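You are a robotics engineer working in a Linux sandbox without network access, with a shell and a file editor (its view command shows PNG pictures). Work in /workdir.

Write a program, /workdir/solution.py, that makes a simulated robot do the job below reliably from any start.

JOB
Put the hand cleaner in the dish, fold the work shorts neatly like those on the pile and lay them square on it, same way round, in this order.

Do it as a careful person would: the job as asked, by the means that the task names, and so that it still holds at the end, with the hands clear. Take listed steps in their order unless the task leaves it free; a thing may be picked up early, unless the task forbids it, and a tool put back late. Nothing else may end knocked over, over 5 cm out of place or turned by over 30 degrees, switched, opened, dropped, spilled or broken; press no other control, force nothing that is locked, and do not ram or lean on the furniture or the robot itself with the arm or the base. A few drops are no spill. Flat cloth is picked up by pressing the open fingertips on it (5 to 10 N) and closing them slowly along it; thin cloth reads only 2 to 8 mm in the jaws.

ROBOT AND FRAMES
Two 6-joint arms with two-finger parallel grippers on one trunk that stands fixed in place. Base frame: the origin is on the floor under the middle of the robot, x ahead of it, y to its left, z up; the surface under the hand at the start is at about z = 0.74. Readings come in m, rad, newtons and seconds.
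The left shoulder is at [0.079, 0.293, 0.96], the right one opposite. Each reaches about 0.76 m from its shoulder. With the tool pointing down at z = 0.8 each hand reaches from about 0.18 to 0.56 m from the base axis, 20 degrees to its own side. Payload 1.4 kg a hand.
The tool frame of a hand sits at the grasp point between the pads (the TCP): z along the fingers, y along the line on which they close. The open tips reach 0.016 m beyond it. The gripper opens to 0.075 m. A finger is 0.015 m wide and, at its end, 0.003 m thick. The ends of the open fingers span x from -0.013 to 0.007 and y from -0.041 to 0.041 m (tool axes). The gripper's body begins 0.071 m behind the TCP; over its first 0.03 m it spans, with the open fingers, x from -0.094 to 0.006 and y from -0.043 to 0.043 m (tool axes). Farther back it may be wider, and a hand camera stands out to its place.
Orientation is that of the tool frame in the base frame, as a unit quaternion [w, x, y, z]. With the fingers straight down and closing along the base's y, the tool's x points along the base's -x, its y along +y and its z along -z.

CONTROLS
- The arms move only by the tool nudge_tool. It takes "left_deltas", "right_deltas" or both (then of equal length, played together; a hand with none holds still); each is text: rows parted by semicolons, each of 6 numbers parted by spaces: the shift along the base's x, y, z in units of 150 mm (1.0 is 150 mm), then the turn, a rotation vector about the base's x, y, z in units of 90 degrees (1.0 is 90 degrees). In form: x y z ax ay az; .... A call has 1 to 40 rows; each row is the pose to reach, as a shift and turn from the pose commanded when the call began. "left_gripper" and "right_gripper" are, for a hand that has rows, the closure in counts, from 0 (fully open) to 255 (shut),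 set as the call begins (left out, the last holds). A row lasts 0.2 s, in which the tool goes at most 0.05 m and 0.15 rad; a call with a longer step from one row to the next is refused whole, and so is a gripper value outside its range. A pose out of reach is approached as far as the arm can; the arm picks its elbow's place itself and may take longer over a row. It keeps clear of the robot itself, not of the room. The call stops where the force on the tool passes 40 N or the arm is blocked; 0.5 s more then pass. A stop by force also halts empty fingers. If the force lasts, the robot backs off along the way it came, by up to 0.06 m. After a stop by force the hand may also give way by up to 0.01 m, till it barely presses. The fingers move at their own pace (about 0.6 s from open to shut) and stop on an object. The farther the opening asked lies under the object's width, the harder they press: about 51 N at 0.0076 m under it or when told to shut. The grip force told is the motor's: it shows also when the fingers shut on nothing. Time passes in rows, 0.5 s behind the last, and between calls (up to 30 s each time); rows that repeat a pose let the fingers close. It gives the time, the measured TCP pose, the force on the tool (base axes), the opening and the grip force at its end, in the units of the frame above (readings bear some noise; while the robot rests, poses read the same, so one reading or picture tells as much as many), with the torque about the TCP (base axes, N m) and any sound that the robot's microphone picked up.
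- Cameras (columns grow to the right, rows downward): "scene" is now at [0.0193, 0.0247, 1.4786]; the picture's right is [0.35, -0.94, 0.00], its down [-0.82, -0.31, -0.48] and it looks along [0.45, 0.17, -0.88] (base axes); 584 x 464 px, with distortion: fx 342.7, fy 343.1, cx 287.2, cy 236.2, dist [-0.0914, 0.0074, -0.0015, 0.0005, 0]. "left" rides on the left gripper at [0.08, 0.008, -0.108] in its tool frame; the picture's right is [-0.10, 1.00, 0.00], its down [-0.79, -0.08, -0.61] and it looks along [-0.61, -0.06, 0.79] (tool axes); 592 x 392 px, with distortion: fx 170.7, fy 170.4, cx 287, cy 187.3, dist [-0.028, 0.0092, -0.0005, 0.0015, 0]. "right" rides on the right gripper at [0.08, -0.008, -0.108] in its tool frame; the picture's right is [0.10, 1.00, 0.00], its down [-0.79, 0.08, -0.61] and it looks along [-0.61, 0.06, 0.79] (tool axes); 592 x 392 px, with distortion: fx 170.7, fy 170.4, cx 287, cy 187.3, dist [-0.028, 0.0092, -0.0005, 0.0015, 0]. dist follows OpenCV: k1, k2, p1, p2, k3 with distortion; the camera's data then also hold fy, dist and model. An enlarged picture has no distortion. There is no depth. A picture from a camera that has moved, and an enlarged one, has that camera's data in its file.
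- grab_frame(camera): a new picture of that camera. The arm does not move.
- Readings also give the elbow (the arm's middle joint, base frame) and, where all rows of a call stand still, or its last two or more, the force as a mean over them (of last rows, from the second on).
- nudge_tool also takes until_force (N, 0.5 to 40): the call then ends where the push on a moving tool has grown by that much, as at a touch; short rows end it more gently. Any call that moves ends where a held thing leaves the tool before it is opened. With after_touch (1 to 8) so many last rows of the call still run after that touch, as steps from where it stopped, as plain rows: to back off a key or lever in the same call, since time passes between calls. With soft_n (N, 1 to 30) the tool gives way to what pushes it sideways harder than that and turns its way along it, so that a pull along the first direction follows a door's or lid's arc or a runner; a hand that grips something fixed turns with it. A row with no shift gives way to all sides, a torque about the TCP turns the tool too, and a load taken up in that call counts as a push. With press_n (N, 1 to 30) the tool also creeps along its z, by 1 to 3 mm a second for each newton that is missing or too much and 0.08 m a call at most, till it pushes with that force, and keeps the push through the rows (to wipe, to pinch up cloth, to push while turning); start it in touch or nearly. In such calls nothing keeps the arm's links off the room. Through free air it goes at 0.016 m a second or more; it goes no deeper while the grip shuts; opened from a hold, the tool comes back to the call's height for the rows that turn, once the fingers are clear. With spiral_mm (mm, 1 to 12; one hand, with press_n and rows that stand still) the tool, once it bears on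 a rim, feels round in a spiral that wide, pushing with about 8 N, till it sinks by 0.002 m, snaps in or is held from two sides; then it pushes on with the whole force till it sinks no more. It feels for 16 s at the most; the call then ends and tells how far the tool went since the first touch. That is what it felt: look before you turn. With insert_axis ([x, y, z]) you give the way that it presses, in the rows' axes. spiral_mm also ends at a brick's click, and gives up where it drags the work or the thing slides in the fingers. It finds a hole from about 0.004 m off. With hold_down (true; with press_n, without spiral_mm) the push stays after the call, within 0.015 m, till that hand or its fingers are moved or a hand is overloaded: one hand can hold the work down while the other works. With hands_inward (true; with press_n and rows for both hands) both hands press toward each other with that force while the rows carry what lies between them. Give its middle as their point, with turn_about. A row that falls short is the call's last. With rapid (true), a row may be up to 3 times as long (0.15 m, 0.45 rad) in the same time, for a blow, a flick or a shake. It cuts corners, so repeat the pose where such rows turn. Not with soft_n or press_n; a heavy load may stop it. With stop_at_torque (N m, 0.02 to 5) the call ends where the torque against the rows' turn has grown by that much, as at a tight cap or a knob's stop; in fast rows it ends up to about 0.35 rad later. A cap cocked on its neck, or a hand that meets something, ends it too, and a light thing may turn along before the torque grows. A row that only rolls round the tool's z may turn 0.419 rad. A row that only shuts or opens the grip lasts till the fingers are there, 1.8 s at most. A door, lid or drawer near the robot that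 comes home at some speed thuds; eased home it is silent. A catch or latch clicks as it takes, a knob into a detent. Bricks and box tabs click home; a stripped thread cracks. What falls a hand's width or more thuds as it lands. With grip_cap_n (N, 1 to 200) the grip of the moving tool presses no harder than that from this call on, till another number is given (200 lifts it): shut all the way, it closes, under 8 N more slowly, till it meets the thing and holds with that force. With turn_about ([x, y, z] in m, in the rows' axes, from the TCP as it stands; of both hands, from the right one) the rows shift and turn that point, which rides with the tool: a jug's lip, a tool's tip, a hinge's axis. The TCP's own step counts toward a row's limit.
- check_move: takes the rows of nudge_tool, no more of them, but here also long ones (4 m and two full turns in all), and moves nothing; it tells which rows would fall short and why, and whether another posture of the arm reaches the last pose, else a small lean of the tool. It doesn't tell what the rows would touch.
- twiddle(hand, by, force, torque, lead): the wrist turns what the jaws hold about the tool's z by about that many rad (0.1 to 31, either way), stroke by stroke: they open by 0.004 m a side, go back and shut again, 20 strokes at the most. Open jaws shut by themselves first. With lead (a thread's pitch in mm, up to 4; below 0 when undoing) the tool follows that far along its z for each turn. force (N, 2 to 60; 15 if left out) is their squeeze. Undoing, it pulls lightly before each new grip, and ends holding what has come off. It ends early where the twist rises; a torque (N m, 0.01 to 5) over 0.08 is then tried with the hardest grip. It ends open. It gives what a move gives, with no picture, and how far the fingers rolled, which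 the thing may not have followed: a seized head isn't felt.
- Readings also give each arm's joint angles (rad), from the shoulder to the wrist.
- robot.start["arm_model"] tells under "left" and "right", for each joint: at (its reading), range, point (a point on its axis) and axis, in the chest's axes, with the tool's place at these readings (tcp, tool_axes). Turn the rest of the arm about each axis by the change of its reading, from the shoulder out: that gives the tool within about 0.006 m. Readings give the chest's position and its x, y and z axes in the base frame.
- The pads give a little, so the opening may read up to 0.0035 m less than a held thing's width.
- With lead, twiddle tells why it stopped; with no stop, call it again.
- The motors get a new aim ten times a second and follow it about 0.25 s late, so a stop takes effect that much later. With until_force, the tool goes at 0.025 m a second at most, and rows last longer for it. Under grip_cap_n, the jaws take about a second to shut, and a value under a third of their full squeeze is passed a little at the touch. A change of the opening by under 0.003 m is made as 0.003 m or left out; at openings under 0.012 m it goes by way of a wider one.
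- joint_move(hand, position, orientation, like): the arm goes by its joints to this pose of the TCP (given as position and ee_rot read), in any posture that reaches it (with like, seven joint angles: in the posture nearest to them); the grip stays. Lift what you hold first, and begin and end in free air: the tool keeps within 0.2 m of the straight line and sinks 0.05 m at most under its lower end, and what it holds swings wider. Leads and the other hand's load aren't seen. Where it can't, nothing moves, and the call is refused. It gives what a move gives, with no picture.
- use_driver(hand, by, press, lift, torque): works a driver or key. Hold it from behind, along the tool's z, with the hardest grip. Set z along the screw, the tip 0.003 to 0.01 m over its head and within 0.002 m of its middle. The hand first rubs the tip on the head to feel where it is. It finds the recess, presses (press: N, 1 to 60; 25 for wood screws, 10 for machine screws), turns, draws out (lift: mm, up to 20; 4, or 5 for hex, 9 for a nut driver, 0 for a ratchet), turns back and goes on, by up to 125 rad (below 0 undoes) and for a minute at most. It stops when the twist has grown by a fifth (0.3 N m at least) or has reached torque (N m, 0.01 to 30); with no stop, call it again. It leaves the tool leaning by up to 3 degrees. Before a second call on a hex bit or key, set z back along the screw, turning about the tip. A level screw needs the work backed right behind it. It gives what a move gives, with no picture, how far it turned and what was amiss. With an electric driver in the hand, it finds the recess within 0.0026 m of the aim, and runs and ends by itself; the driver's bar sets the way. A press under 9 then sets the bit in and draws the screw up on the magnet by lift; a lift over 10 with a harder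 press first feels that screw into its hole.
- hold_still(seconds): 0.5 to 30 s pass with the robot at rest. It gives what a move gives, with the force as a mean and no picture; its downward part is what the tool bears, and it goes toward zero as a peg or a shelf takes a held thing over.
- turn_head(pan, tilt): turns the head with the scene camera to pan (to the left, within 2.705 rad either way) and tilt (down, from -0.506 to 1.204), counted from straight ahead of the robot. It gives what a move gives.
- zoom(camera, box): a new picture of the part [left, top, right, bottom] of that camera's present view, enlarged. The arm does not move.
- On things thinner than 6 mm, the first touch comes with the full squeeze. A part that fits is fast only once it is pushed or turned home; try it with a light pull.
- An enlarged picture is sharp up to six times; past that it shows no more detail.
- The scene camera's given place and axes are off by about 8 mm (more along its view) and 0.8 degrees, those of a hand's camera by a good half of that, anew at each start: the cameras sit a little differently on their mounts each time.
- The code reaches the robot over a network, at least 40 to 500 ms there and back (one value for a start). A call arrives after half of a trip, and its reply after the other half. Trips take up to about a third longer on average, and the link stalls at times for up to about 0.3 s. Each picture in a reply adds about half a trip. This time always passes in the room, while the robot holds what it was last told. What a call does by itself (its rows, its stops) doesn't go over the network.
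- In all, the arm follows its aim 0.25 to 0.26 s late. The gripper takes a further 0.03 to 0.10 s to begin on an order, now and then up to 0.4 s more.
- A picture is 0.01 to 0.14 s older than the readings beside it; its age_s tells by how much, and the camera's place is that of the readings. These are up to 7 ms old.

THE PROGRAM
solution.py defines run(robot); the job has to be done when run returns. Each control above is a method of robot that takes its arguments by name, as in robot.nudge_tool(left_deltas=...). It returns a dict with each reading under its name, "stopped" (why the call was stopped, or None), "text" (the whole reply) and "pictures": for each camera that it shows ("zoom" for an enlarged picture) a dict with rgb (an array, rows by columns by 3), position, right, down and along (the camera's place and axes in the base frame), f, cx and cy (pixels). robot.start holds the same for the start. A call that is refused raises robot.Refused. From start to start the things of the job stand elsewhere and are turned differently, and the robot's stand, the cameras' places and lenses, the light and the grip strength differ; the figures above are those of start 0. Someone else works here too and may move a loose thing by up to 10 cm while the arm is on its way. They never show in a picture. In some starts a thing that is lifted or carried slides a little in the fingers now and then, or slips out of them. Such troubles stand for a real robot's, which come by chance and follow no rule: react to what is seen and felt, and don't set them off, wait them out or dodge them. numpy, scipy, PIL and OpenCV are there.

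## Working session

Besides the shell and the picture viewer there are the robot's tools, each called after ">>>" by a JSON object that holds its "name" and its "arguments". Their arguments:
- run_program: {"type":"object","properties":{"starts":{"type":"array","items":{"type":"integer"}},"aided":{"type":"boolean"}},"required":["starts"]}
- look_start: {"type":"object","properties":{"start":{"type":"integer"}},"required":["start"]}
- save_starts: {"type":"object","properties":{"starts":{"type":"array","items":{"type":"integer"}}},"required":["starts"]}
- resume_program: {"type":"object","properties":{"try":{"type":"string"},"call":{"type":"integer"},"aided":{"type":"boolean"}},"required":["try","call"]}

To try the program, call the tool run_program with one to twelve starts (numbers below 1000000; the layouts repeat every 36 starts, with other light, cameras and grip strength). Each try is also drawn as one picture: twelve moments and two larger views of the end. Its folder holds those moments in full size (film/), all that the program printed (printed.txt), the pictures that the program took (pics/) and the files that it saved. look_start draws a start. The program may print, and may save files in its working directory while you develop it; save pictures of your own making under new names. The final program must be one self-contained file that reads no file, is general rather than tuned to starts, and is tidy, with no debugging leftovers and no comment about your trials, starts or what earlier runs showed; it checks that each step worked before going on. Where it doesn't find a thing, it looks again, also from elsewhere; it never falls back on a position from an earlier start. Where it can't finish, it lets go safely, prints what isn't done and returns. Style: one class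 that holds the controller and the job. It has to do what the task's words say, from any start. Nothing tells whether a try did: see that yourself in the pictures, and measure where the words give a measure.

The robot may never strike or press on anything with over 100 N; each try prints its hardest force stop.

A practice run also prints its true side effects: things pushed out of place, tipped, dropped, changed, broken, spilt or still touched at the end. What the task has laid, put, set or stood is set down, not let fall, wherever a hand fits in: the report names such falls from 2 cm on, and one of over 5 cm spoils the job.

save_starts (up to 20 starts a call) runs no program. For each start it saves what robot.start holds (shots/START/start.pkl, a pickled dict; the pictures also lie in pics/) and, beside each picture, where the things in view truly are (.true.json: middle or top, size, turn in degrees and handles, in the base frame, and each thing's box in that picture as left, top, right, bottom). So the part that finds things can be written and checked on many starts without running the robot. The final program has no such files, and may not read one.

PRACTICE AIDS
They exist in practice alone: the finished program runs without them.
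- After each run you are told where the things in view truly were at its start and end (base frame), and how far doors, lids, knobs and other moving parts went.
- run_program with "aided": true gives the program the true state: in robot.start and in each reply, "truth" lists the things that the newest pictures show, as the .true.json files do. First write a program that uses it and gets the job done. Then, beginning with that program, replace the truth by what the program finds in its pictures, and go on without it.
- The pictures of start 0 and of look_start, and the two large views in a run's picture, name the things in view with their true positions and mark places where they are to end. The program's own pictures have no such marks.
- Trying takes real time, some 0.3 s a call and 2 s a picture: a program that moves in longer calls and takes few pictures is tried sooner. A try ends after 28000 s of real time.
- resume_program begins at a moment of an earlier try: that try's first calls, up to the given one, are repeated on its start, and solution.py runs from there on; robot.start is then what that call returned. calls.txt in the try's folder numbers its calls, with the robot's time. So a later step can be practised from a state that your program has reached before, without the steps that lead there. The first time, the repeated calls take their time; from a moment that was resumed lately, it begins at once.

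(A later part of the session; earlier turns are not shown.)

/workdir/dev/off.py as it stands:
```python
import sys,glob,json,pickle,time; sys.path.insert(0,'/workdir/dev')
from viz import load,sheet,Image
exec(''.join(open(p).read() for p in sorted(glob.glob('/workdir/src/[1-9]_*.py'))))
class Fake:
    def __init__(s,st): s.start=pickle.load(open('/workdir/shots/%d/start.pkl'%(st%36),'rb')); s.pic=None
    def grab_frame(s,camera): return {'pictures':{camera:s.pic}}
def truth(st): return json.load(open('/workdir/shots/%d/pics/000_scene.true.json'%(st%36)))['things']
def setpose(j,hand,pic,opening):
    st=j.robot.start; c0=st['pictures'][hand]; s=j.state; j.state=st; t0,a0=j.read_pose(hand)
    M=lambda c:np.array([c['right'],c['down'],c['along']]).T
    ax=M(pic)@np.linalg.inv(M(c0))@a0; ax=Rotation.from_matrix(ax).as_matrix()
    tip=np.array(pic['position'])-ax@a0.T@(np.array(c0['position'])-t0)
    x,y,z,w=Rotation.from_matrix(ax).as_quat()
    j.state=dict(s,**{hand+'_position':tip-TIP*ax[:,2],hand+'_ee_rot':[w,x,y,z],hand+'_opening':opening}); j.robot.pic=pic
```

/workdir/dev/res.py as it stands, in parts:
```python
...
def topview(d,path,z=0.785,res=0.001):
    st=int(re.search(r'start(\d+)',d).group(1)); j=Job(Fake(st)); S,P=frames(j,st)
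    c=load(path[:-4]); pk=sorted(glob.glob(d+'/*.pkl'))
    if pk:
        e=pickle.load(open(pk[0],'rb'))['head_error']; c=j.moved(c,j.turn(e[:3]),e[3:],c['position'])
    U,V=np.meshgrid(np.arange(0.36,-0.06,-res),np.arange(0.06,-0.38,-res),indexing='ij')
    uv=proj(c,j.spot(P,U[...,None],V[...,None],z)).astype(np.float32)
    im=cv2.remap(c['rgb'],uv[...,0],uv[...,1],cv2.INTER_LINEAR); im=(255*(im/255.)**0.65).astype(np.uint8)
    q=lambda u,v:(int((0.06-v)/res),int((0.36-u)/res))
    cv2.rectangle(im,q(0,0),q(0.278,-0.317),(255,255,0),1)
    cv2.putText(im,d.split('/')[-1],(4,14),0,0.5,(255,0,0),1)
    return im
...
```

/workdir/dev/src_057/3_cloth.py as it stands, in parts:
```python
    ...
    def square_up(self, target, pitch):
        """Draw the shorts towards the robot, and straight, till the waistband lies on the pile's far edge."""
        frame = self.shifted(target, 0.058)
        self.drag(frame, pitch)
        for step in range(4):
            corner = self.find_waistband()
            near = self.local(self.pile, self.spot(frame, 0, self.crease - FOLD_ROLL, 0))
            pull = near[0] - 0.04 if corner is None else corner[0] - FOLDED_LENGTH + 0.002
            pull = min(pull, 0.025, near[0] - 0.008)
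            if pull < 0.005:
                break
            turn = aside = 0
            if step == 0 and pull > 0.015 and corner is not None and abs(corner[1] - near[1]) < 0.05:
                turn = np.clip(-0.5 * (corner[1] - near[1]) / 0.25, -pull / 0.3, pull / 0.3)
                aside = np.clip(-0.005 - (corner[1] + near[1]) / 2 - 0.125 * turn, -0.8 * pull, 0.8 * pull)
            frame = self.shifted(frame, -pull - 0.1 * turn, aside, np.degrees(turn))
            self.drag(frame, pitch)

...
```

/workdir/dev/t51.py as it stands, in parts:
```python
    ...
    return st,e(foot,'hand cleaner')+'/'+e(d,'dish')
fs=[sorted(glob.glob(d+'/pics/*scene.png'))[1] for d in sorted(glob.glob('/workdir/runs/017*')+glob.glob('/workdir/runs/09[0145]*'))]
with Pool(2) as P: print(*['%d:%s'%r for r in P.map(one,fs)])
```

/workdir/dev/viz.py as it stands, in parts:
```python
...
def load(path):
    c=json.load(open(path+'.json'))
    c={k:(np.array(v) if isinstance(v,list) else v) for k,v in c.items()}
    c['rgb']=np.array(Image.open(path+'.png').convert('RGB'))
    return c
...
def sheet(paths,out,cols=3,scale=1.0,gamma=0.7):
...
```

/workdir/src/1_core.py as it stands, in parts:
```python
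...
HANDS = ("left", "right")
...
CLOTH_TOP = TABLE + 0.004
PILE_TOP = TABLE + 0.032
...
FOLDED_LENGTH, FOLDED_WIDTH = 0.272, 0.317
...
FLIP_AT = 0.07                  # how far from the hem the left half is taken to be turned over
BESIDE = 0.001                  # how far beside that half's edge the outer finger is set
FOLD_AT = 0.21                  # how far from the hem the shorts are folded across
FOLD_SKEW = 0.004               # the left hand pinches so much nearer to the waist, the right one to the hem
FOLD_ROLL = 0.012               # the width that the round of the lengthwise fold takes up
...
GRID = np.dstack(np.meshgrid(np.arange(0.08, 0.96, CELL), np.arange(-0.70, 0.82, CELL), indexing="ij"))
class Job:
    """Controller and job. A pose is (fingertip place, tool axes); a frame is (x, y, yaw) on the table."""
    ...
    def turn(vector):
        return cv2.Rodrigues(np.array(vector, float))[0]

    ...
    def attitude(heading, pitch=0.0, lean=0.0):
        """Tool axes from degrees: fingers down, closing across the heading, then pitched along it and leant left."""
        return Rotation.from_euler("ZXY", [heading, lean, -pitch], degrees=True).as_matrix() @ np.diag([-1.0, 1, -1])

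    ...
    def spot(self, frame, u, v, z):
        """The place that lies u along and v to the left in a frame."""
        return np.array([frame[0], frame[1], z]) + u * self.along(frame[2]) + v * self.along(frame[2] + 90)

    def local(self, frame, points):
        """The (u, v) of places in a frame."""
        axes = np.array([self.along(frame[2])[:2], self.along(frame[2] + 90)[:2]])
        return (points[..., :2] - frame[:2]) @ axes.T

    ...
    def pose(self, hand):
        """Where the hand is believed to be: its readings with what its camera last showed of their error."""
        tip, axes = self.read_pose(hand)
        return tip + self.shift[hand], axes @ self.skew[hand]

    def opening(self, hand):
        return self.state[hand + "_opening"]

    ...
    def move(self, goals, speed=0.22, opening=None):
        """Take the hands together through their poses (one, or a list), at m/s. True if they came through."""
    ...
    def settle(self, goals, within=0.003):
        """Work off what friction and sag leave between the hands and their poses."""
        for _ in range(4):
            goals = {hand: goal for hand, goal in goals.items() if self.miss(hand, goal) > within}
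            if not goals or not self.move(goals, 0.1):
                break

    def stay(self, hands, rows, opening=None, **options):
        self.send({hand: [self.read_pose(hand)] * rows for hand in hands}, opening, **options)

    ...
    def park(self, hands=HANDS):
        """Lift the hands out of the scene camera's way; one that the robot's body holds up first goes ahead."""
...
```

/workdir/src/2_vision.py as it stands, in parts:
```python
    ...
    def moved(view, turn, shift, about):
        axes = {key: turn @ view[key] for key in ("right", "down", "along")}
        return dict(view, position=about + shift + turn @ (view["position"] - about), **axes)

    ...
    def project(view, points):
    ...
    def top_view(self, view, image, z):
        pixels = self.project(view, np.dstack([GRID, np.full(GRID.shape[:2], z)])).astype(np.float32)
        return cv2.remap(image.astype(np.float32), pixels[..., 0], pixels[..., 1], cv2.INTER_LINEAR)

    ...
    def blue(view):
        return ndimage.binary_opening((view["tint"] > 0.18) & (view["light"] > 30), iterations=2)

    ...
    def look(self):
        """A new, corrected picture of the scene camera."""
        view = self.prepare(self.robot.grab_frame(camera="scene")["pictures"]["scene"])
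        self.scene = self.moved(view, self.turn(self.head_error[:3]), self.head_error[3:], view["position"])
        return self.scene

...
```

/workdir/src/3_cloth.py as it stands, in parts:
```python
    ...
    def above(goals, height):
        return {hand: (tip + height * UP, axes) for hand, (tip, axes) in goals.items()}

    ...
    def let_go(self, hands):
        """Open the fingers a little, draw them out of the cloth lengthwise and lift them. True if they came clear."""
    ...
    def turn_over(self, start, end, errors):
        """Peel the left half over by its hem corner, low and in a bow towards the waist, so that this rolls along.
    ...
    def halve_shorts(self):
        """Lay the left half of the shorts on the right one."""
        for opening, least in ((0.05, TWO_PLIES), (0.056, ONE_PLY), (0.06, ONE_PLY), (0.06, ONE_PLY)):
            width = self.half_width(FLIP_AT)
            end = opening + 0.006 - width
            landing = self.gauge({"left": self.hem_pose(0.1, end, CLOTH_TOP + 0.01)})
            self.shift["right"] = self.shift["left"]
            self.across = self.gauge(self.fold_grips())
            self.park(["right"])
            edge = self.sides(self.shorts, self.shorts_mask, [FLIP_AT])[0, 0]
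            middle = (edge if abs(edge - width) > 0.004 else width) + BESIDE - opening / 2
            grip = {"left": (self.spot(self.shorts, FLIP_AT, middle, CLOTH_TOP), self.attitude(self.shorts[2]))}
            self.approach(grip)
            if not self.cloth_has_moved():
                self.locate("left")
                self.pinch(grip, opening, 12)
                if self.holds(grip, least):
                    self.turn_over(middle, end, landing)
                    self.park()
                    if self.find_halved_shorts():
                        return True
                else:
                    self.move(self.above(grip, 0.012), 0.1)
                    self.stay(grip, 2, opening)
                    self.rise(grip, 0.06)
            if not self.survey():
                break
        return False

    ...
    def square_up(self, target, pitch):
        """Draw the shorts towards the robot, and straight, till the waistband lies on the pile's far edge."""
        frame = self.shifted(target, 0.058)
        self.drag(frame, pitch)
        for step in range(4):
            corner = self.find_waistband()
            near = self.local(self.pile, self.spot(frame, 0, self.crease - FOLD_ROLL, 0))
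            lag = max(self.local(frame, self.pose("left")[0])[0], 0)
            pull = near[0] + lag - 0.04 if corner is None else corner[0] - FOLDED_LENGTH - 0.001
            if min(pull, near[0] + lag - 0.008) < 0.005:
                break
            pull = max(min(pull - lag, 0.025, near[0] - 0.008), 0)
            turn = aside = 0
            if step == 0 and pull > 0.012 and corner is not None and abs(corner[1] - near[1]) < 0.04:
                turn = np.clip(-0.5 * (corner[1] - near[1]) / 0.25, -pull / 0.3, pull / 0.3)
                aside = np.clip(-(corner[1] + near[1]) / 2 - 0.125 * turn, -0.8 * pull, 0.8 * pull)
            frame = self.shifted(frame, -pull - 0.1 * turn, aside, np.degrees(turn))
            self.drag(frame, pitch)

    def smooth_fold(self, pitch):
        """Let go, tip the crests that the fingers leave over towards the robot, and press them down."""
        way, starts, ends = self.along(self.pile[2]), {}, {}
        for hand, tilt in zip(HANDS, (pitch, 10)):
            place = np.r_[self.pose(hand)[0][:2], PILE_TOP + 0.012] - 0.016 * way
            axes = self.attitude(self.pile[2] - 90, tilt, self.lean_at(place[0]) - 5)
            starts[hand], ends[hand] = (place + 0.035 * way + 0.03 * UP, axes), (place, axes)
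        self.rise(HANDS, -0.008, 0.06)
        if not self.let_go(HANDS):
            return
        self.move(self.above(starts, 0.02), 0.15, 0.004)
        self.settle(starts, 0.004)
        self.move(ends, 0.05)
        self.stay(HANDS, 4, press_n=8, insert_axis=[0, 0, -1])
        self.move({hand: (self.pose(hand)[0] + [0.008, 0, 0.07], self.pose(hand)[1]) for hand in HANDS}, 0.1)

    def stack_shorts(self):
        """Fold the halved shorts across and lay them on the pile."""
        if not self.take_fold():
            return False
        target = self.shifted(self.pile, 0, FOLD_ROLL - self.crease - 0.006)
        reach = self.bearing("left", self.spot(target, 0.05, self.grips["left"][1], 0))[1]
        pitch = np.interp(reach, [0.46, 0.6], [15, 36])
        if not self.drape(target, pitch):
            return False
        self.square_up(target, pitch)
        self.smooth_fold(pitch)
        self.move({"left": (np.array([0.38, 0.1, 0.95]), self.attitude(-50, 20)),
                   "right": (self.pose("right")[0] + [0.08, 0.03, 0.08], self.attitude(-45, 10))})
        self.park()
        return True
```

>>> {"name": "run_program", "arguments": {"starts": [45,49,16,21,47,52,53,54,55,56], "aided": true}}

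```text
start 45: the program ran to its end; ended at 52 s after 35 calls; force stops 0; side effects: none; picture: runs/106_start45/film.png
truly, at the start (base frame, m): hand cleaner middle [0.378, -0.232, 0.798], turned -94.0 degrees; dish top [0.697, -0.051, 0.744], turned -79.0 degrees; blue work shorts middle [0.468, 0.29, 0.743], its own corners (two of the hem, then the upper outer ends) [[0.214, 0.594, 0.746], [0.247, -0.039, 0.746], [0.72, 0.104, 0.747], [0.699, 0.497, 0.751]], the middle of its top edge [0.71, 0.302, 0.742], 100% lying open; folded blue shorts middle [0.378, -0.276, 0.764], turned -93.0 degrees; folded blue shorts middle [0.358, -0.273, 0.748], turned -96.0 degrees
truly, at the end (base frame, m): hand cleaner middle [0.378, -0.232, 0.798], turned -94.0 degrees; dish top [0.697, -0.051, 0.744], turned -79.0 degrees; blue work shorts middle [0.468, 0.155, 0.745], its own corners (two of the hem, then the upper outer ends) [[0.253, -0.033, 0.763], [0.245, -0.038, 0.742], [0.711, 0.111, 0.744], [0.711, 0.122, 0.757]], the middle of its top edge [0.698, 0.306, 0.752], 50% lying open
9 {'b': 0.003} pinch 7.8; gap 26 46 hand 290 752 flap 40; rim None rim None
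 HALF hem 8 4 waist 1 11 top 0.766; crease 1; slid -5 8

start 49: the program ran to its end; ended at 53 s after 33 calls; force stops 0; side effects: none; picture: runs/106_start49/film.png
truly, at the start (base frame, m): hand cleaner middle [0.322, -0.238, 0.798], turned -92.0 degrees; dish top [0.591, -0.059, 0.744], turned -109.0 degrees; blue work shorts middle [0.427, 0.344, 0.743], its own corners (two of the hem, then the upper outer ends) [[0.161, 0.638, 0.746], [0.22, 0.006, 0.746], [0.686, 0.168, 0.747], [0.649, 0.56, 0.751]], the middle of its top edge [0.668, 0.366, 0.742], 100% lying open; folded blue shorts middle [0.325, -0.282, 0.764], turned -91.0 degrees; folded blue shorts middle [0.305, -0.282, 0.748], turned -94.0 degrees; dish middle [0.591, -0.059, 0.75], turned -109.0 degrees
truly, at the end (base frame, m): hand cleaner middle [0.322, -0.238, 0.798], turned -92.0 degrees; dish top [0.591, -0.059, 0.744], turned -109.0 degrees; blue work shorts middle [0.434, 0.21, 0.745], its own corners (two of the hem, then the upper outer ends) [[0.229, 0.015, 0.764], [0.219, 0.005, 0.742], [0.679, 0.174, 0.745], [0.679, 0.195, 0.757]], the middle of its top edge [0.656, 0.371, 0.746], 51% lying open; folded blue shorts middle [0.325, -0.282, 0.764], turned -91.0 degrees
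13 {'b': 0.003} pinch 8.1; gap 27 39 hand 285 750 flap 38; rim None rim None
 HALF hem 11 9 waist 2 21 top 0.765; crease 2; slid -4 7

start 16: the program ran to its end; ended at 67 s after 35 calls; force stops 0; side effects: none; picture: runs/106_start16/film.png
truly, at the start (base frame, m): hand cleaner middle [0.409, -0.234, 0.798], turned -88.0 degrees; dish top [0.633, -0.138, 0.744], turned -93.0 degrees; blue work shorts middle [0.518, 0.29, 0.743], its own corners (two of the hem, then the upper outer ends) [[0.264, 0.594, 0.746], [0.297, -0.039, 0.746], [0.77, 0.104, 0.747], [0.749, 0.497, 0.751]], the middle of its top edge [0.76, 0.303, 0.742], 100% lying open; folded blue shorts middle [0.414, -0.277, 0.764], turned -87.0 degrees; folded blue shorts middle [0.395, -0.279, 0.748], turned -90.0 degrees; dish middle [0.633, -0.138, 0.75], turned -93.0 degrees
truly, at the end (base frame, m): hand cleaner middle [0.409, -0.234, 0.798], turned -88.0 degrees; dish top [0.633, -0.138, 0.744], turned -93.0 degrees; blue work shorts middle [0.518, 0.16, 0.745], its own corners (two of the hem, then the upper outer ends) [[0.3, -0.008, 0.769], [0.297, -0.038, 0.742], [0.761, 0.111, 0.745], [0.759, 0.137, 0.757]], the middle of its top edge [0.748, 0.31, 0.745], 52% lying open
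16 {'b': 0.003} pinch 6.8; gap 27 46 hand 290 745 flap 41; rim None rim 186
 HALF hem 5 30 waist 0 26 top 0.769; crease 8; slid -4 9

start 21: the program ran to its end; ended at 68 s after 36 calls; force stops 0; side effects: none; picture: runs/106_start21/film.png
truly, at the start (base frame, m): hand cleaner middle [0.312, -0.282, 0.798], turned -88.0 degrees; dish top [0.544, -0.154, 0.744], turned -107.0 degrees; blue work shorts middle [0.418, 0.19, 0.743], its own corners (two of the hem, then the upper outer ends) [[0.164, 0.494, 0.746], [0.197, -0.139, 0.746], [0.67, 0.004, 0.747], [0.649, 0.397, 0.751]], the middle of its top edge [0.66, 0.202, 0.742], 100% lying open; folded blue shorts middle [0.318, -0.326, 0.764], turned -87.0 degrees; folded blue shorts middle [0.299, -0.328, 0.748], turned -90.0 degrees; dish middle [0.544, -0.154, 0.75], turned -107.0 degrees
truly, at the end (base frame, m): hand cleaner middle [0.312, -0.282, 0.798], turned -88.0 degrees; dish top [0.544, -0.154, 0.744], turned -107.0 degrees; blue work shorts middle [0.413, 0.05, 0.746], its own corners (two of the hem, then the upper outer ends) [[0.193, -0.13, 0.768], [0.192, -0.142, 0.742], [0.66, 0.009, 0.744], [0.653, 0.012, 0.758]], the middle of its top edge [0.644, 0.201, 0.756], 50% lying open; folded blue shorts middle [0.318, -0.326, 0.764], turned -87.0 degrees; folded blue shorts middle [0.299, -0.328, 0.748], turned -90.0 degrees
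21 {'b': 0.005} pinch 3.1; gap 26 40 hand 284 758 flap 40; rim 211 rim 190
 HALF hem 2 12 waist -7 3 top 0.768; crease 2; slid -12 2

start 47: the program ran to its end; ended at 57 s after 37 calls; force stops 0; side effects: none; picture: runs/106_start47/film.png
truly, at the start (base frame, m): hand cleaner middle [0.426, -0.227, 0.798], turned -89.0 degrees; dish top [0.699, -0.101, 0.744], turned -59.0 degrees; blue work shorts middle [0.518, 0.24, 0.743], its own corners (two of the hem, then the upper outer ends) [[0.264, 0.544, 0.746], [0.297, -0.089, 0.746], [0.77, 0.054, 0.747], [0.749, 0.446, 0.751]], the middle of its top edge [0.76, 0.252, 0.742], 100% lying open; folded blue shorts middle [0.43, -0.271, 0.764], turned -88.0 degrees; folded blue shorts middle [0.411, -0.273, 0.748], turned -91.0 degrees
truly, at the end (base frame, m): hand cleaner middle [0.426, -0.227, 0.798], turned -89.0 degrees; dish top [0.699, -0.101, 0.744], turned -59.0 degrees; blue work shorts middle [0.516, 0.106, 0.745], its own corners (two of the hem, then the upper outer ends) [[0.287, -0.068, 0.761], [0.295, -0.09, 0.742], [0.764, 0.058, 0.744], [0.753, 0.066, 0.758]], the middle of its top edge [0.749, 0.252, 0.754], 52% lying open
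11 {'b': 0.005} pinch 3.5; gap 27 37 hand 293 746 flap 29; rim 207 rim 192
 HALF hem -7 22 waist -10 9 top 0.767; crease 4; slid -7 6

start 52: the program ran to its end; ended at 54 s after 36 calls; force stops 0; side effects: none; picture: runs/106_start52/film.png
truly, at the start (base frame, m): hand cleaner middle [0.409, -0.234, 0.798], turned -88.0 degrees; dish top [0.633, -0.138, 0.744], turned -93.0 degrees; blue work shorts middle [0.518, 0.29, 0.743], its own corners (two of the hem, then the upper outer ends) [[0.264, 0.594, 0.746], [0.297, -0.039, 0.746], [0.77, 0.104, 0.747], [0.749, 0.496, 0.751]], the middle of its top edge [0.76, 0.302, 0.742], 100% lying open; folded blue shorts middle [0.414, -0.278, 0.764], turned -87.0 degrees; folded blue shorts middle [0.395, -0.28, 0.748], turned -90.0 degrees
truly, at the end (base frame, m): hand cleaner middle [0.409, -0.234, 0.798], turned -88.0 degrees; dish top [0.633, -0.138, 0.744], turned -93.0 degrees; blue work shorts middle [0.516, 0.158, 0.745], its own corners (two of the hem, then the upper outer ends) [[0.289, -0.016, 0.759], [0.294, -0.039, 0.742], [0.763, 0.108, 0.744], [0.752, 0.116, 0.758]], the middle of its top edge [0.75, 0.302, 0.753], 52% lying open
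16 {'b': 0.003} pinch 3.6; gap 26 37 hand 291 746 flap 31; rim 211 rim 192
 HALF hem -4 23 waist -10 9 top 0.766; crease 7; slid -7 5

start 53: the program ran to its end; ended at 54 s after 32 calls; force stops 0; side effects: none; picture: runs/106_start53/film.png
truly, at the start (base frame, m): hand cleaner middle [0.374, -0.354, 0.798], turned -91.0 degrees; dish top [0.623, -0.23, 0.744], turned -93.0 degrees; blue work shorts middle [0.468, 0.14, 0.743], its own corners (two of the hem, then the upper outer ends) [[0.214, 0.444, 0.746], [0.247, -0.189, 0.746], [0.72, -0.046, 0.747], [0.699, 0.347, 0.751]], the middle of its top edge [0.71, 0.152, 0.742], 100% lying open; folded blue shorts middle [0.378, -0.398, 0.764], turned -90.0 degrees; folded blue shorts middle [0.358, -0.4, 0.748], turned -92.0 degrees
truly, at the end (base frame, m): hand cleaner middle [0.374, -0.354, 0.798], turned -91.0 degrees; dish top [0.623, -0.23, 0.744], turned -93.0 degrees; blue work shorts middle [0.473, 0.0, 0.746], its own corners (two of the hem, then the upper outer ends) [[0.261, -0.194, 0.761], [0.247, -0.19, 0.742], [0.715, -0.042, 0.744], [0.717, -0.03, 0.757]], the middle of its top edge [0.702, 0.153, 0.752], 51% lying open; folded blue shorts middle [0.378, -0.398, 0.764], turned -90.0 degrees
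17 {'b': 0.003} pinch 3.9; gap 27 37 hand 283 753 flap 38; rim 197 rim 190
 HALF hem 14 -5 waist 3 12 top 0.77; crease 5; slid -2 0

start 54: the program ran to its end; ended at 56 s after 37 calls; force stops 0; side effects: none; picture: runs/106_start54/film.png
truly, at the start (base frame, m): hand cleaner middle [0.375, -0.236, 0.798], turned -92.0 degrees; dish top [0.632, -0.189, 0.744], turned -113.0 degrees; blue work shorts middle [0.468, 0.24, 0.743], its own corners (two of the hem, then the upper outer ends) [[0.214, 0.544, 0.746], [0.247, -0.089, 0.746], [0.72, 0.054, 0.747], [0.699, 0.447, 0.751]], the middle of its top edge [0.71, 0.252, 0.742], 100% lying open; folded blue shorts middle [0.378, -0.28, 0.764], turned -91.0 degrees; folded blue shorts middle [0.358, -0.28, 0.748], turned -94.0 degrees; dish middle [0.632, -0.189, 0.75], turned -113.0 degrees
truly, at the end (base frame, m): hand cleaner middle [0.375, -0.236, 0.798], turned -92.0 degrees; dish top [0.632, -0.189, 0.744], turned -113.0 degrees; blue work shorts middle [0.466, 0.102, 0.746], its own corners (two of the hem, then the upper outer ends) [[0.242, -0.07, 0.763], [0.245, -0.093, 0.742], [0.714, 0.057, 0.744], [0.703, 0.067, 0.759]], the middle of its top edge [0.697, 0.252, 0.752], 51% lying open; folded blue shorts middle [0.378, -0.28, 0.764], turned -91.0 degrees
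18 {'b': 0.005} pinch 4.1; gap 27 41 hand 285 748 flap 40; rim 214 rim 198 rim 192
 HALF hem -1 23 waist -10 11 top 0.766; crease 4; slid -6 2

start 55: the program ran to its end; ended at 56 s after 36 calls; force stops 0; side effects: none; picture: runs/106_start55/film.png
truly, at the start (base frame, m): hand cleaner middle [0.376, -0.229, 0.798], turned -89.0 degrees; dish top [0.719, -0.178, 0.744], turned -105.0 degrees; blue work shorts middle [0.468, 0.24, 0.743], its own corners (two of the hem, then the upper outer ends) [[0.214, 0.544, 0.746], [0.247, -0.089, 0.746], [0.72, 0.054, 0.747], [0.699, 0.447, 0.751]], the middle of its top edge [0.71, 0.252, 0.742], 100% lying open; folded blue shorts middle [0.381, -0.273, 0.764], turned -87.0 degrees; folded blue shorts middle [0.362, -0.275, 0.748], turned -90.0 degrees
truly, at the end (base frame, m): hand cleaner middle [0.376, -0.229, 0.798], turned -89.0 degrees; dish top [0.719, -0.178, 0.744], turned -105.0 degrees; blue work shorts middle [0.467, 0.107, 0.745], its own corners (two of the hem, then the upper outer ends) [[0.241, -0.066, 0.761], [0.245, -0.087, 0.742], [0.712, 0.06, 0.744], [0.705, 0.065, 0.758]], the middle of its top edge [0.7, 0.252, 0.756], 51% lying open; folded blue shorts middle [0.381, -0.273, 0.764], turned -87.0 degrees
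19 {'b': 0.005} pinch 3.7; gap 27 45 hand 292 748 flap 37; rim 206 rim 187
 HALF hem -3 21 waist -7 5 top 0.767; crease 2; slid -5 8

start 56: the program ran to its end; ended at 54 s after 36 calls; force stops 0; side effects: none; picture: runs/106_start56/film.png
truly, at the start (base frame, m): hand cleaner middle [0.306, -0.284, 0.798], turned -89.0 degrees; dish top [0.612, -0.126, 0.744], turned -100.0 degrees; blue work shorts middle [0.418, 0.24, 0.743], its own corners (two of the hem, then the upper outer ends) [[0.164, 0.544, 0.746], [0.197, -0.089, 0.746], [0.67, 0.054, 0.747], [0.649, 0.447, 0.751]], the middle of its top edge [0.66, 0.252, 0.742], 100% lying open; folded blue shorts middle [0.311, -0.328, 0.764], turned -88.0 degrees; folded blue shorts middle [0.291, -0.331, 0.748], turned -91.0 degrees; dish middle [0.612, -0.126, 0.75], turned -100.0 degrees
truly, at the end (base frame, m): hand cleaner middle [0.306, -0.284, 0.798], turned -89.0 degrees; dish top [0.612, -0.126, 0.744], turned -100.0 degrees; blue work shorts middle [0.41, 0.108, 0.746], its own corners (two of the hem, then the upper outer ends) [[0.189, -0.062, 0.767], [0.192, -0.09, 0.742], [0.659, 0.064, 0.744], [0.641, 0.065, 0.757]], the middle of its top edge [0.642, 0.254, 0.757], 51% lying open
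20 {'b': 0.005} pinch 3.9; gap 26 47 hand 292 752 flap 40; rim 213 rim 201 rim 187
 HALF hem -1 28 waist -18 2 top 0.779; crease 8; slid -10 7
```

```bash
cd /workdir; python - <<'E'
p='src/1_core.py'; s=open(p).read()
s=s.replace("BESIDE = 0.001 ","BESIDE = 0.004 ").replace("FOLD_SKEW = 0.004  ","FOLD_SKEW = 0.0055 ")
open(p,'w').write(s)
p='src/3_cloth.py'; s=open(p).read()
s=s.replace("end = opening + 0.006 - width","end = opening - 0.002 - width")
s=s.replace('''                    self.turn_over(middle, end, landing)
''','''                    bunched = np.interp(self.opening("left"), [0.005, 0.009], [0, 0.012])
                    self.turn_over(middle, end - bunched, landing)
''')
s=s.replace("corner[0] - FOLDED_LENGTH - 0.001","corner[0] - FOLDED_LENGTH + 0.002")
s=s.replace('''        """Let go, tip the crests that the fingers leave over towards the robot, and press them down."""''','''        """Let go, tip the crests that the fingers leave over towards the robot, press them down and withdraw."""''')
old=s[s.index('        if not self.let_go(HANDS):\n            return\n'):s.index('    def stack_shorts')]
new='''        if self.let_go(HANDS):
            self.move(self.above(starts, 0.02), 0.15, 0.004)
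            self.settle(starts, 0.004)
            self.move(ends, 0.05)
            self.stay(HANDS, 4, press_n=8, insert_axis=[0, 0, -1])
            self.move({hand: (self.pose(hand)[0] + [0.008, 0, 0.07], self.pose(hand)[1]) for hand in HANDS}, 0.1)
        self.move({"left": (np.array([0.38, 0.1, 0.95]), self.attitude(-50, 20)),
                   "right": (self.pose("right")[0] + [0.08, 0.03, 0.08], self.attitude(-45, 10))})

    def lies_on_pile(self):
        """Whether the scene camera shows next to no cloth beyond the pile's edges."""
        view = self.look()
        cloth = np.all([self.top_view(view, self.blue(view), z) > 0.5 for z in (CLOTH_TOP, PILE_TOP + 0.025)], 0)
        off = np.abs(self.local(self.pile, GRID[cloth]) - [FOLDED_LENGTH / 2, -FOLDED_WIDTH / 2])
        return np.any(off > [FOLDED_LENGTH / 2 + 0.025, FOLDED_WIDTH / 2 + 0.025], 1).sum() < 20

'''
s=s.replace(old,new)
old=s[s.index('        self.smooth_fold(pitch)\n'):]
new='''        self.smooth_fold(pitch)
        self.park()
        return self.lies_on_pile()
'''
s=s.replace(old,new)
open(p,'w').write(s)
E
cp -r src dev/src_106; dev/build.sh f1; awk 'length>120{print FILENAME": "FNR}' src/*.py
```

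```text
built
```

>>> {"name": "run_program", "arguments": {"starts": [58,49,59,60,61,62,63,64,66,67], "aided": true}}

```text
start 58: the program ran to its end; ended at 159 s after 106 calls; force stops 0; side effects: none; picture: runs/107_start58/film.png
truly, at the start (base frame, m): hand cleaner middle [0.322, -0.266, 0.798], turned -93.0 degrees; dish top [0.666, -0.166, 0.744], turned -125.0 degrees; blue work shorts middle [0.431, 0.295, 0.743], its own corners (two of the hem, then the upper outer ends) [[0.168, 0.591, 0.746], [0.22, -0.041, 0.746], [0.688, 0.117, 0.747], [0.655, 0.508, 0.751]], the middle of its top edge [0.672, 0.314, 0.742], 100% lying open; folded blue shorts middle [0.324, -0.31, 0.764], turned -92.0 degrees; folded blue shorts middle [0.304, -0.309, 0.748], turned -95.0 degrees
truly, at the end (base frame, m): hand cleaner middle [0.666, -0.17, 0.77], turned -45.0 degrees; dish top [0.666, -0.166, 0.744], turned -125.0 degrees; blue work shorts middle [0.307, -0.28, 0.781], its own corners (two of the hem, then the upper outer ends) [[0.366, -0.458, 0.773], [0.39, -0.453, 0.777], [0.458, -0.331, 0.775], [0.452, -0.335, 0.793]], the middle of its top edge [0.449, -0.144, 0.79], 30% lying open; folded blue shorts middle [0.324, -0.31, 0.764], turned -92.0 degrees
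layout 22 jar True; [jar 28] pinch 7.1; rim 203 rim 189
 HALF hem 9 -3 waist 1 5 top 0.766; crease 2; [half 58] pinch 8.0 9.9; drawn 24 -41 -54; [held 71] [draped 82] band 292 17 at 58 -33 59 -260; band 270 -1 at 37 -32 32 -256; [square 92] !94 rR; !95 rB; RESULT hems 186 -304 / 210 -299 waists 268 -179 / 274 -174 neck 258 12 top 0.801 m 211 dif 124
Done.

start 49: the program ran to its end; ended at 160 s after 109 calls; force stops 0; side effects: none; picture: runs/107_start49/film.png
truly, at the start (base frame, m): hand cleaner middle [0.322, -0.238, 0.798], turned -92.0 degrees; dish top [0.591, -0.059, 0.744], turned -109.0 degrees; blue work shorts middle [0.427, 0.344, 0.743], its own corners (two of the hem, then the upper outer ends) [[0.161, 0.638, 0.746], [0.22, 0.006, 0.746], [0.686, 0.168, 0.747], [0.649, 0.56, 0.751]], the middle of its top edge [0.668, 0.366, 0.742], 100% lying open; folded blue shorts middle [0.325, -0.282, 0.764], turned -91.0 degrees; folded blue shorts middle [0.305, -0.282, 0.748], turned -94.0 degrees; dish middle [0.591, -0.059, 0.75], turned -109.0 degrees
truly, at the end (base frame, m): hand cleaner middle [0.589, -0.062, 0.77], turned -44.0 degrees; dish top [0.591, -0.059, 0.744], turned -109.0 degrees; blue work shorts middle [0.306, -0.247, 0.781], its own corners (two of the hem, then the upper outer ends) [[0.372, -0.4, 0.773], [0.387, -0.414, 0.777], [0.45, -0.312, 0.775], [0.445, -0.315, 0.792]], the middle of its top edge [0.456, -0.124, 0.79], 30% lying open; folded blue shorts middle [0.325, -0.282, 0.764], turned -91.0 degrees
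layout 13 jar True; [jar 27] pinch 7.8; rim None rim None
 HALF hem 12 -11 waist 0 -1 top 0.765; crease 3; [half 59] pinch 7.0 7.8; drawn 29 -41 -61; [held 69] [draped 80] band 292 4 at 60 -34 59 -262; band 276 1 at 42 -30 37 -256; band 270 1 at 35 -30 30 -255; [square 94] RESULT hems 188 -275 / 203 -289 waists 260 -189 / 265 -186 neck 267 2 top 0.8 m 212 dif 103
Done.

start 59: the program ran to its end; ended at 168 s after 113 calls; force stops 0; side effects: none; picture: runs/107_start59/film.png
truly, at the start (base frame, m): hand cleaner middle [0.368, -0.318, 0.798], turned -90.0 degrees; dish top [0.708, -0.249, 0.744], turned -85.0 degrees; blue work shorts middle [0.468, 0.19, 0.743], its own corners (two of the hem, then the upper outer ends) [[0.214, 0.494, 0.746], [0.247, -0.139, 0.746], [0.72, 0.004, 0.747], [0.699, 0.397, 0.751]], the middle of its top edge [0.71, 0.202, 0.742], 100% lying open; folded blue shorts middle [0.372, -0.361, 0.764], turned -88.0 degrees; folded blue shorts middle [0.353, -0.364, 0.748], turned -91.0 degrees
truly, at the end (base frame, m): hand cleaner middle [0.713, -0.254, 0.77], turned -54.0 degrees; dish top [0.708, -0.249, 0.744], turned -85.0 degrees; blue work shorts middle [0.354, -0.332, 0.781], its own corners (two of the hem, then the upper outer ends) [[0.421, -0.51, 0.773], [0.442, -0.504, 0.785], [0.509, -0.366, 0.776], [0.505, -0.37, 0.793]], the middle of its top edge [0.486, -0.179, 0.784], 32% lying open; folded blue shorts middle [0.372, -0.361, 0.764], turned -88.0 degrees
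layout 23 jar True; [jar 30] pinch 3.4; rim 204 rim 193
 HALF hem 6 -10 waist 0 -3 top 0.765; crease 6; [half 63] pinch 7.0 7.9; drawn 29 -31 -38; [held 77] [draped 88] band 287 16 at 58 -36 56 -243; band 271 -83 at 45 -32 36 -240; [square 100] RESULT hems 183 -309 / 204 -303 waists 272 -172 / 276 -168 neck 259 20 top 0.797 m 207 dif 136
Done.

start 60: the program ran to its end; ended at 166 s after 112 calls; force stops 0; side effects: none; picture: runs/107_start60/film.png
truly, at the start (base frame, m): hand cleaner middle [0.425, -0.244, 0.798], turned -89.0 degrees; blue work shorts middle [0.518, 0.24, 0.743], its own corners (two of the hem, then the upper outer ends) [[0.264, 0.544, 0.746], [0.297, -0.089, 0.746], [0.77, 0.054, 0.747], [0.749, 0.446, 0.751]], the middle of its top edge [0.76, 0.252, 0.742], 100% lying open; folded blue shorts middle [0.43, -0.287, 0.764], turned -87.0 degrees; folded blue shorts middle [0.411, -0.289, 0.748], turned -90.0 degrees
truly, at the end (base frame, m): hand cleaner middle [0.703, -0.249, 0.77], turned -95.0 degrees; dish top [0.691, -0.246, 0.744], turned -118.0 degrees; blue work shorts middle [0.42, -0.265, 0.781], its own corners (two of the hem, then the upper outer ends) [[0.5, -0.445, 0.769], [0.513, -0.437, 0.78], [0.575, -0.295, 0.774], [0.565, -0.313, 0.787]], the middle of its top edge [0.552, -0.117, 0.789], 32% lying open; folded blue shorts middle [0.43, -0.287, 0.764], turned -87.0 degrees
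layout 24 jar True; [jar 32] pinch 3.2; rim 204 rim 191
 HALF hem 6 -6 waist -4 -3 top 0.766; crease 6; [half 62] pinch 7.1 9.2; drawn 35 -36 -40; [held 73] [draped 84] band 282 -1 at 57 -33 56 -254; band 270 7 at 44 -32 46 -252; [square 99] RESULT hems 201 -319 / 214 -312 waists 272 -191 / 283 -174 neck 270 5 top 0.8 m 208 dif 139
Done.

start 61: the program ran to its end; ended at 203 s after 150 calls; force stops 0; side effects: none; picture: runs/107_start61/film.png
truly, at the start (base frame, m): hand cleaner middle [0.41, -0.282, 0.798], turned -88.0 degrees; dish top [0.719, -0.133, 0.744], turned -68.0 degrees; blue work shorts middle [0.518, 0.19, 0.743], its own corners (two of the hem, then the upper outer ends) [[0.264, 0.494, 0.746], [0.297, -0.139, 0.746], [0.77, 0.004, 0.747], [0.749, 0.396, 0.751]], the middle of its top edge [0.76, 0.202, 0.742], 100% lying open; folded blue shorts middle [0.416, -0.326, 0.764], turned -86.0 degrees; folded blue shorts middle [0.397, -0.327, 0.748], turned -89.0 degrees
truly, at the end (base frame, m): hand cleaner middle [0.715, -0.137, 0.77], turned -87.0 degrees; dish top [0.719, -0.133, 0.744], turned -68.0 degrees; blue work shorts middle [0.406, -0.293, 0.78], its own corners (two of the hem, then the upper outer ends) [[0.491, -0.472, 0.77], [0.524, -0.444, 0.763], [0.559, -0.315, 0.773], [0.552, -0.33, 0.787]], the middle of its top edge [0.52, -0.136, 0.777], 32% lying open; folded blue shorts middle [0.416, -0.325, 0.764], turned -86.0 degrees
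 !34 rB; !36 stopped in row 5 (right hand): the held thing left the tool; the commanded pose is now the measured one;layout 25 jar True; [jar 72] pinch 7.4; rim 201 rim 189
 HALF hem 11 -9 waist -1 -1 top 0.765; crease 6; [half 105] pinch 9.0 5.1; drawn 26 -32 -48; [held 116] [draped 127] band 285 14 at 58 -33 58 -260; band 271 -91 at 45 -30 35 -258; [square 137] RESULT hems 204 -309 / 239 -283 waists 274 -171 / 282 -157 neck 256 24 top 0.796 m 221 dif 126
Done.

start 62: the program ran to its end; ended at 147 s after 109 calls; force stops 0; side effects: none; picture: runs/107_start62/film.png
truly, at the start (base frame, m): hand cleaner middle [0.372, -0.281, 0.798], turned -93.0 degrees; dish top [0.62, -0.234, 0.744], turned -112.0 degrees; blue work shorts middle [0.468, 0.19, 0.743], its own corners (two of the hem, then the upper outer ends) [[0.214, 0.494, 0.746], [0.247, -0.139, 0.746], [0.72, 0.004, 0.747], [0.699, 0.397, 0.751]], the middle of its top edge [0.71, 0.202, 0.742], 100% lying open; folded blue shorts middle [0.374, -0.325, 0.764], turned -91.0 degrees; folded blue shorts middle [0.354, -0.325, 0.748], turned -94.0 degrees
truly, at the end (base frame, m): hand cleaner middle [0.618, -0.242, 0.77], turned -64.0 degrees; dish top [0.62, -0.233, 0.744], turned -112.0 degrees; blue work shorts middle [0.359, -0.288, 0.78], its own corners (two of the hem, then the upper outer ends) [[0.396, -0.484, 0.773], [0.429, -0.469, 0.775], [0.516, -0.343, 0.776], [0.508, -0.341, 0.792]], the middle of its top edge [0.508, -0.152, 0.788], 32% lying open
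layout 26 jar True; [jar 28] pinch 3.7; rim 196 rim 190
 HALF hem 17 -13 waist 2 7 top 0.768; crease 5; [half 60] pinch 6.7 8.4; drawn 28 -35 -42; [held 71] [draped 82] band 303 -5 at 58 -36 56 -234; band 280 11 at 38 -28 34 -228; band 273 13 at 30 -28 26 -228; [square 96] RESULT hems 164 -317 / 197 -301 waists 273 -172 / 281 -174 neck 270 17 top 0.797 m 200 dif 127
Done.

start 63: the program ran to its end; ended at 169 s after 111 calls; force stops 0; side effects: none; picture: runs/107_start63/film.png
truly, at the start (base frame, m): hand cleaner middle [0.375, -0.247, 0.798], turned -90.0 degrees; dish top [0.721, -0.192, 0.744], turned -114.0 degrees; blue work shorts middle [0.468, 0.24, 0.743], its own corners (two of the hem, then the upper outer ends) [[0.214, 0.544, 0.746], [0.247, -0.089, 0.746], [0.72, 0.054, 0.747], [0.699, 0.447, 0.751]], the middle of its top edge [0.71, 0.252, 0.742], 100% lying open; folded blue shorts middle [0.379, -0.291, 0.764], turned -89.0 degrees; folded blue shorts middle [0.359, -0.294, 0.748], turned -92.0 degrees
truly, at the end (base frame, m): hand cleaner middle [0.724, -0.197, 0.77], turned -70.0 degrees; dish top [0.721, -0.192, 0.744], turned -114.0 degrees; blue work shorts middle [0.357, -0.264, 0.781], its own corners (two of the hem, then the upper outer ends) [[0.421, -0.435, 0.773], [0.438, -0.441, 0.78], [0.511, -0.317, 0.776], [0.491, -0.323, 0.794]], the middle of its top edge [0.499, -0.132, 0.794], 31% lying open; folded blue shorts middle [0.379, -0.291, 0.764], turned -89.0 degrees
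layout 27 jar True; [jar 27] pinch 3.5; rim 208 rim 189
 HALF hem 0 21 waist -7 2 top 0.772; crease -2; [half 60] pinch 11.0 7.4; drawn 36 -26 -25; [held 71] [draped 82] band 304 -21 at 56 -36 57 -254; band 281 -7 at 30 -26 36 -243; band 270 -3 at 20 -25 27 -243; [square 98] RESULT hems 178 -303 / 195 -309 waists 250 -192 / 271 -186 neck 262 -1 top 0.8 m 205 dif 123
Done.

start 64: the program ran to its end; ended at 162 s after 108 calls; force stops 0; side effects: none; picture: runs/107_start64/film.png
truly, at the start (base frame, m): hand cleaner middle [0.365, -0.35, 0.798], turned -90.0 degrees; dish top [0.629, -0.354, 0.744], turned -67.0 degrees; blue work shorts middle [0.468, 0.14, 0.743], its own corners (two of the hem, then the upper outer ends) [[0.214, 0.444, 0.746], [0.247, -0.189, 0.746], [0.72, -0.046, 0.747], [0.699, 0.347, 0.751]], the middle of its top edge [0.71, 0.152, 0.742], 100% lying open; folded blue shorts middle [0.369, -0.394, 0.764], turned -89.0 degrees; folded blue shorts middle [0.349, -0.397, 0.748], turned -91.0 degrees; dish middle [0.629, -0.354, 0.75], turned -67.0 degrees
truly, at the end (base frame, m): hand cleaner middle [0.63, -0.356, 0.77], turned -60.0 degrees; dish top [0.629, -0.354, 0.744], turned -67.0 degrees; blue work shorts middle [0.356, -0.368, 0.781], its own corners (two of the hem, then the upper outer ends) [[0.421, -0.548, 0.773], [0.425, -0.56, 0.781], [0.506, -0.423, 0.775], [0.491, -0.415, 0.792]], the middle of its top edge [0.496, -0.229, 0.786], 32% lying open; folded blue shorts middle [0.369, -0.394, 0.764], turned -89.0 degrees; folded blue shorts middle [0.349, -0.397, 0.748], turned -91.0 degrees
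layout 28 jar True; [jar 25] pinch 3.7; rim 201 rim 187
 HALF hem 4 11 waist -10 7 top 0.766; crease -1; [half 57] pinch 8.5 8.5; drawn 32 -39 -43; [held 69] [draped 80] band 302 0 at 61 -37 57 -253; band 276 3 at 35 -33 30 -248; band 270 5 at 29 -31 24 -247; [square 94] RESULT hems 188 -313 / 192 -325 waists 261 -181 / 275 -189 neck 269 5 top 0.799 m 201 dif 136
Done.

start 66: the program ran to its end; ended at 142 s after 100 calls; force stops 0; side effects: none; picture: runs/107_start66/film.png
truly, at the start (base frame, m): hand cleaner middle [0.328, -0.231, 0.798], turned -88.0 degrees; dish top [0.586, -0.162, 0.744], turned -112.0 degrees; blue work shorts middle [0.418, 0.24, 0.743], its own corners (two of the hem, then the upper outer ends) [[0.164, 0.544, 0.746], [0.197, -0.089, 0.746], [0.67, 0.054, 0.747], [0.649, 0.447, 0.751]], the middle of its top edge [0.66, 0.252, 0.742], 100% lying open; folded blue shorts middle [0.333, -0.275, 0.764], turned -87.0 degrees; folded blue shorts middle [0.314, -0.277, 0.748], turned -90.0 degrees; dish middle [0.586, -0.162, 0.75], turned -112.0 degrees
truly, at the end (base frame, m): hand cleaner middle [0.587, -0.167, 0.77], turned -50.0 degrees; dish top [0.586, -0.162, 0.744], turned -112.0 degrees; blue work shorts middle [0.324, -0.245, 0.781], its own corners (two of the hem, then the upper outer ends) [[0.385, -0.432, 0.773], [0.408, -0.42, 0.775], [0.468, -0.298, 0.774], [0.468, -0.291, 0.793]], the middle of its top edge [0.458, -0.103, 0.779], 30% lying open; folded blue shorts middle [0.333, -0.275, 0.764], turned -87.0 degrees
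layout 30 jar True; [jar 26] pinch 3.7; rim 210 rim 190
 HALF hem 6 -4 waist 2 8 top 0.766; crease 2; [half 54] pinch 8.4 7.3; drawn 28 -45 -54; [held 64] [draped 75] band 286 8 at 58 -37 59 -253; band 274 6 at 48 -34 40 -251; [square 87] RESULT hems 183 -318 / 206 -307 waists 273 -181 / 273 -188 neck 273 7 top 0.799 m 209 dif 119
Done.

start 67: the program ran to its end; ended at 172 s after 112 calls; force stops 0; side effects: none; picture: runs/107_start67/film.png
truly, at the start (base frame, m): hand cleaner middle [0.326, -0.234, 0.798], turned -95.0 degrees; dish top [0.62, -0.064, 0.744], turned -123.0 degrees; blue work shorts middle [0.421, 0.344, 0.743], its own corners (two of the hem, then the upper outer ends) [[0.154, 0.637, 0.746], [0.214, 0.006, 0.746], [0.68, 0.169, 0.747], [0.643, 0.56, 0.751]], the middle of its top edge [0.662, 0.367, 0.742], 100% lying open; folded blue shorts middle [0.326, -0.278, 0.764], turned -94.0 degrees; folded blue shorts middle [0.306, -0.274, 0.748], turned -96.0 degrees
truly, at the end (base frame, m): hand cleaner middle [0.617, -0.062, 0.77], turned -65.0 degrees; dish top [0.62, -0.064, 0.744], turned -123.0 degrees; blue work shorts middle [0.305, -0.244, 0.781], its own corners (two of the hem, then the upper outer ends) [[0.318, -0.418, 0.773], [0.346, -0.428, 0.779], [0.456, -0.316, 0.776], [0.448, -0.313, 0.791]], the middle of its top edge [0.467, -0.124, 0.79], 31% lying open
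layout 13 jar True; [jar 32] pinch 8.6; rim None rim None
 HALF hem 11 -6 waist 0 6 top 0.767; crease 1; [half 61] pinch 7.0 6.7; drawn 30 -37 -52; [held 72] [draped 83] band 306 -8 at 60 -36 60 -220; band 281 1 at 31 -29 31 -213; band 271 3 at 22 -27 23 -212; [square 99] RESULT hems 134 -294 / 163 -304 waists 263 -187 / 271 -190 neck 278 2 top 0.799 m 188 dif 114
Done.
```

```bash
cd /workdir/dev; python res.py 107 -1: 5 0.7; python - <<'E'
from off import *
ims=[]
for st in (59,61,62,49):
    d='/workdir/runs/107_start%d'%st; S=pickle.load(open(d+'/square.pkl','rb')); j=Job.__new__(Job); j.__dict__.update(S)
    print(st,(j.local(S['pf'],j.spot(j.pile,0.14,0,0))*1000-[140,0]).round(),round(j.pile[2]-S['pf'][2],1))
    fs=sorted(glob.glob(d+'/pics/*scene.png'))
    for f in [fs[k] for k in ((-3,-2,-1) if st in (59,61) else (-4,-3,-1))]:
        c=load(f[:-4]); e=S['head_error']; c=j.moved(c,j.turn(e[:3]),e[3:],c['position'])
        U,V=np.meshgrid(np.arange(0.36,-0.04,-0.0013),np.arange(0.06,-0.38,-0.0013),indexing='ij')
        uv=j.project(c,j.spot(j.pile,U[...,None],V[...,None],0.795)).astype(np.float32); im=cv2.remap(c['rgb'],uv[...,0],uv[...,1],cv2.INTER_CUBIC); im=(255*(im/255.)**0.65).astype(np.uint8)
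        q=lambda u,v:(int((0.06-v)/0.0013),int((0.36-u)/0.0013)); cv2.rectangle(im,q(0,0),q(0.272,-0.317),(255,255,0),1); cv2.putText(im,str(st),(4,14),0,0.5,(255,0,0),1); ims.append(im)
sheet(ims,'/workdir/pics/b.png',3,1.0)
E
```

```text
59 [15. -1.] -1.2
61 [10.  4.] -1.4
62 [ 5. -6.] -0.6
49 [6. 2.] -0.5
```

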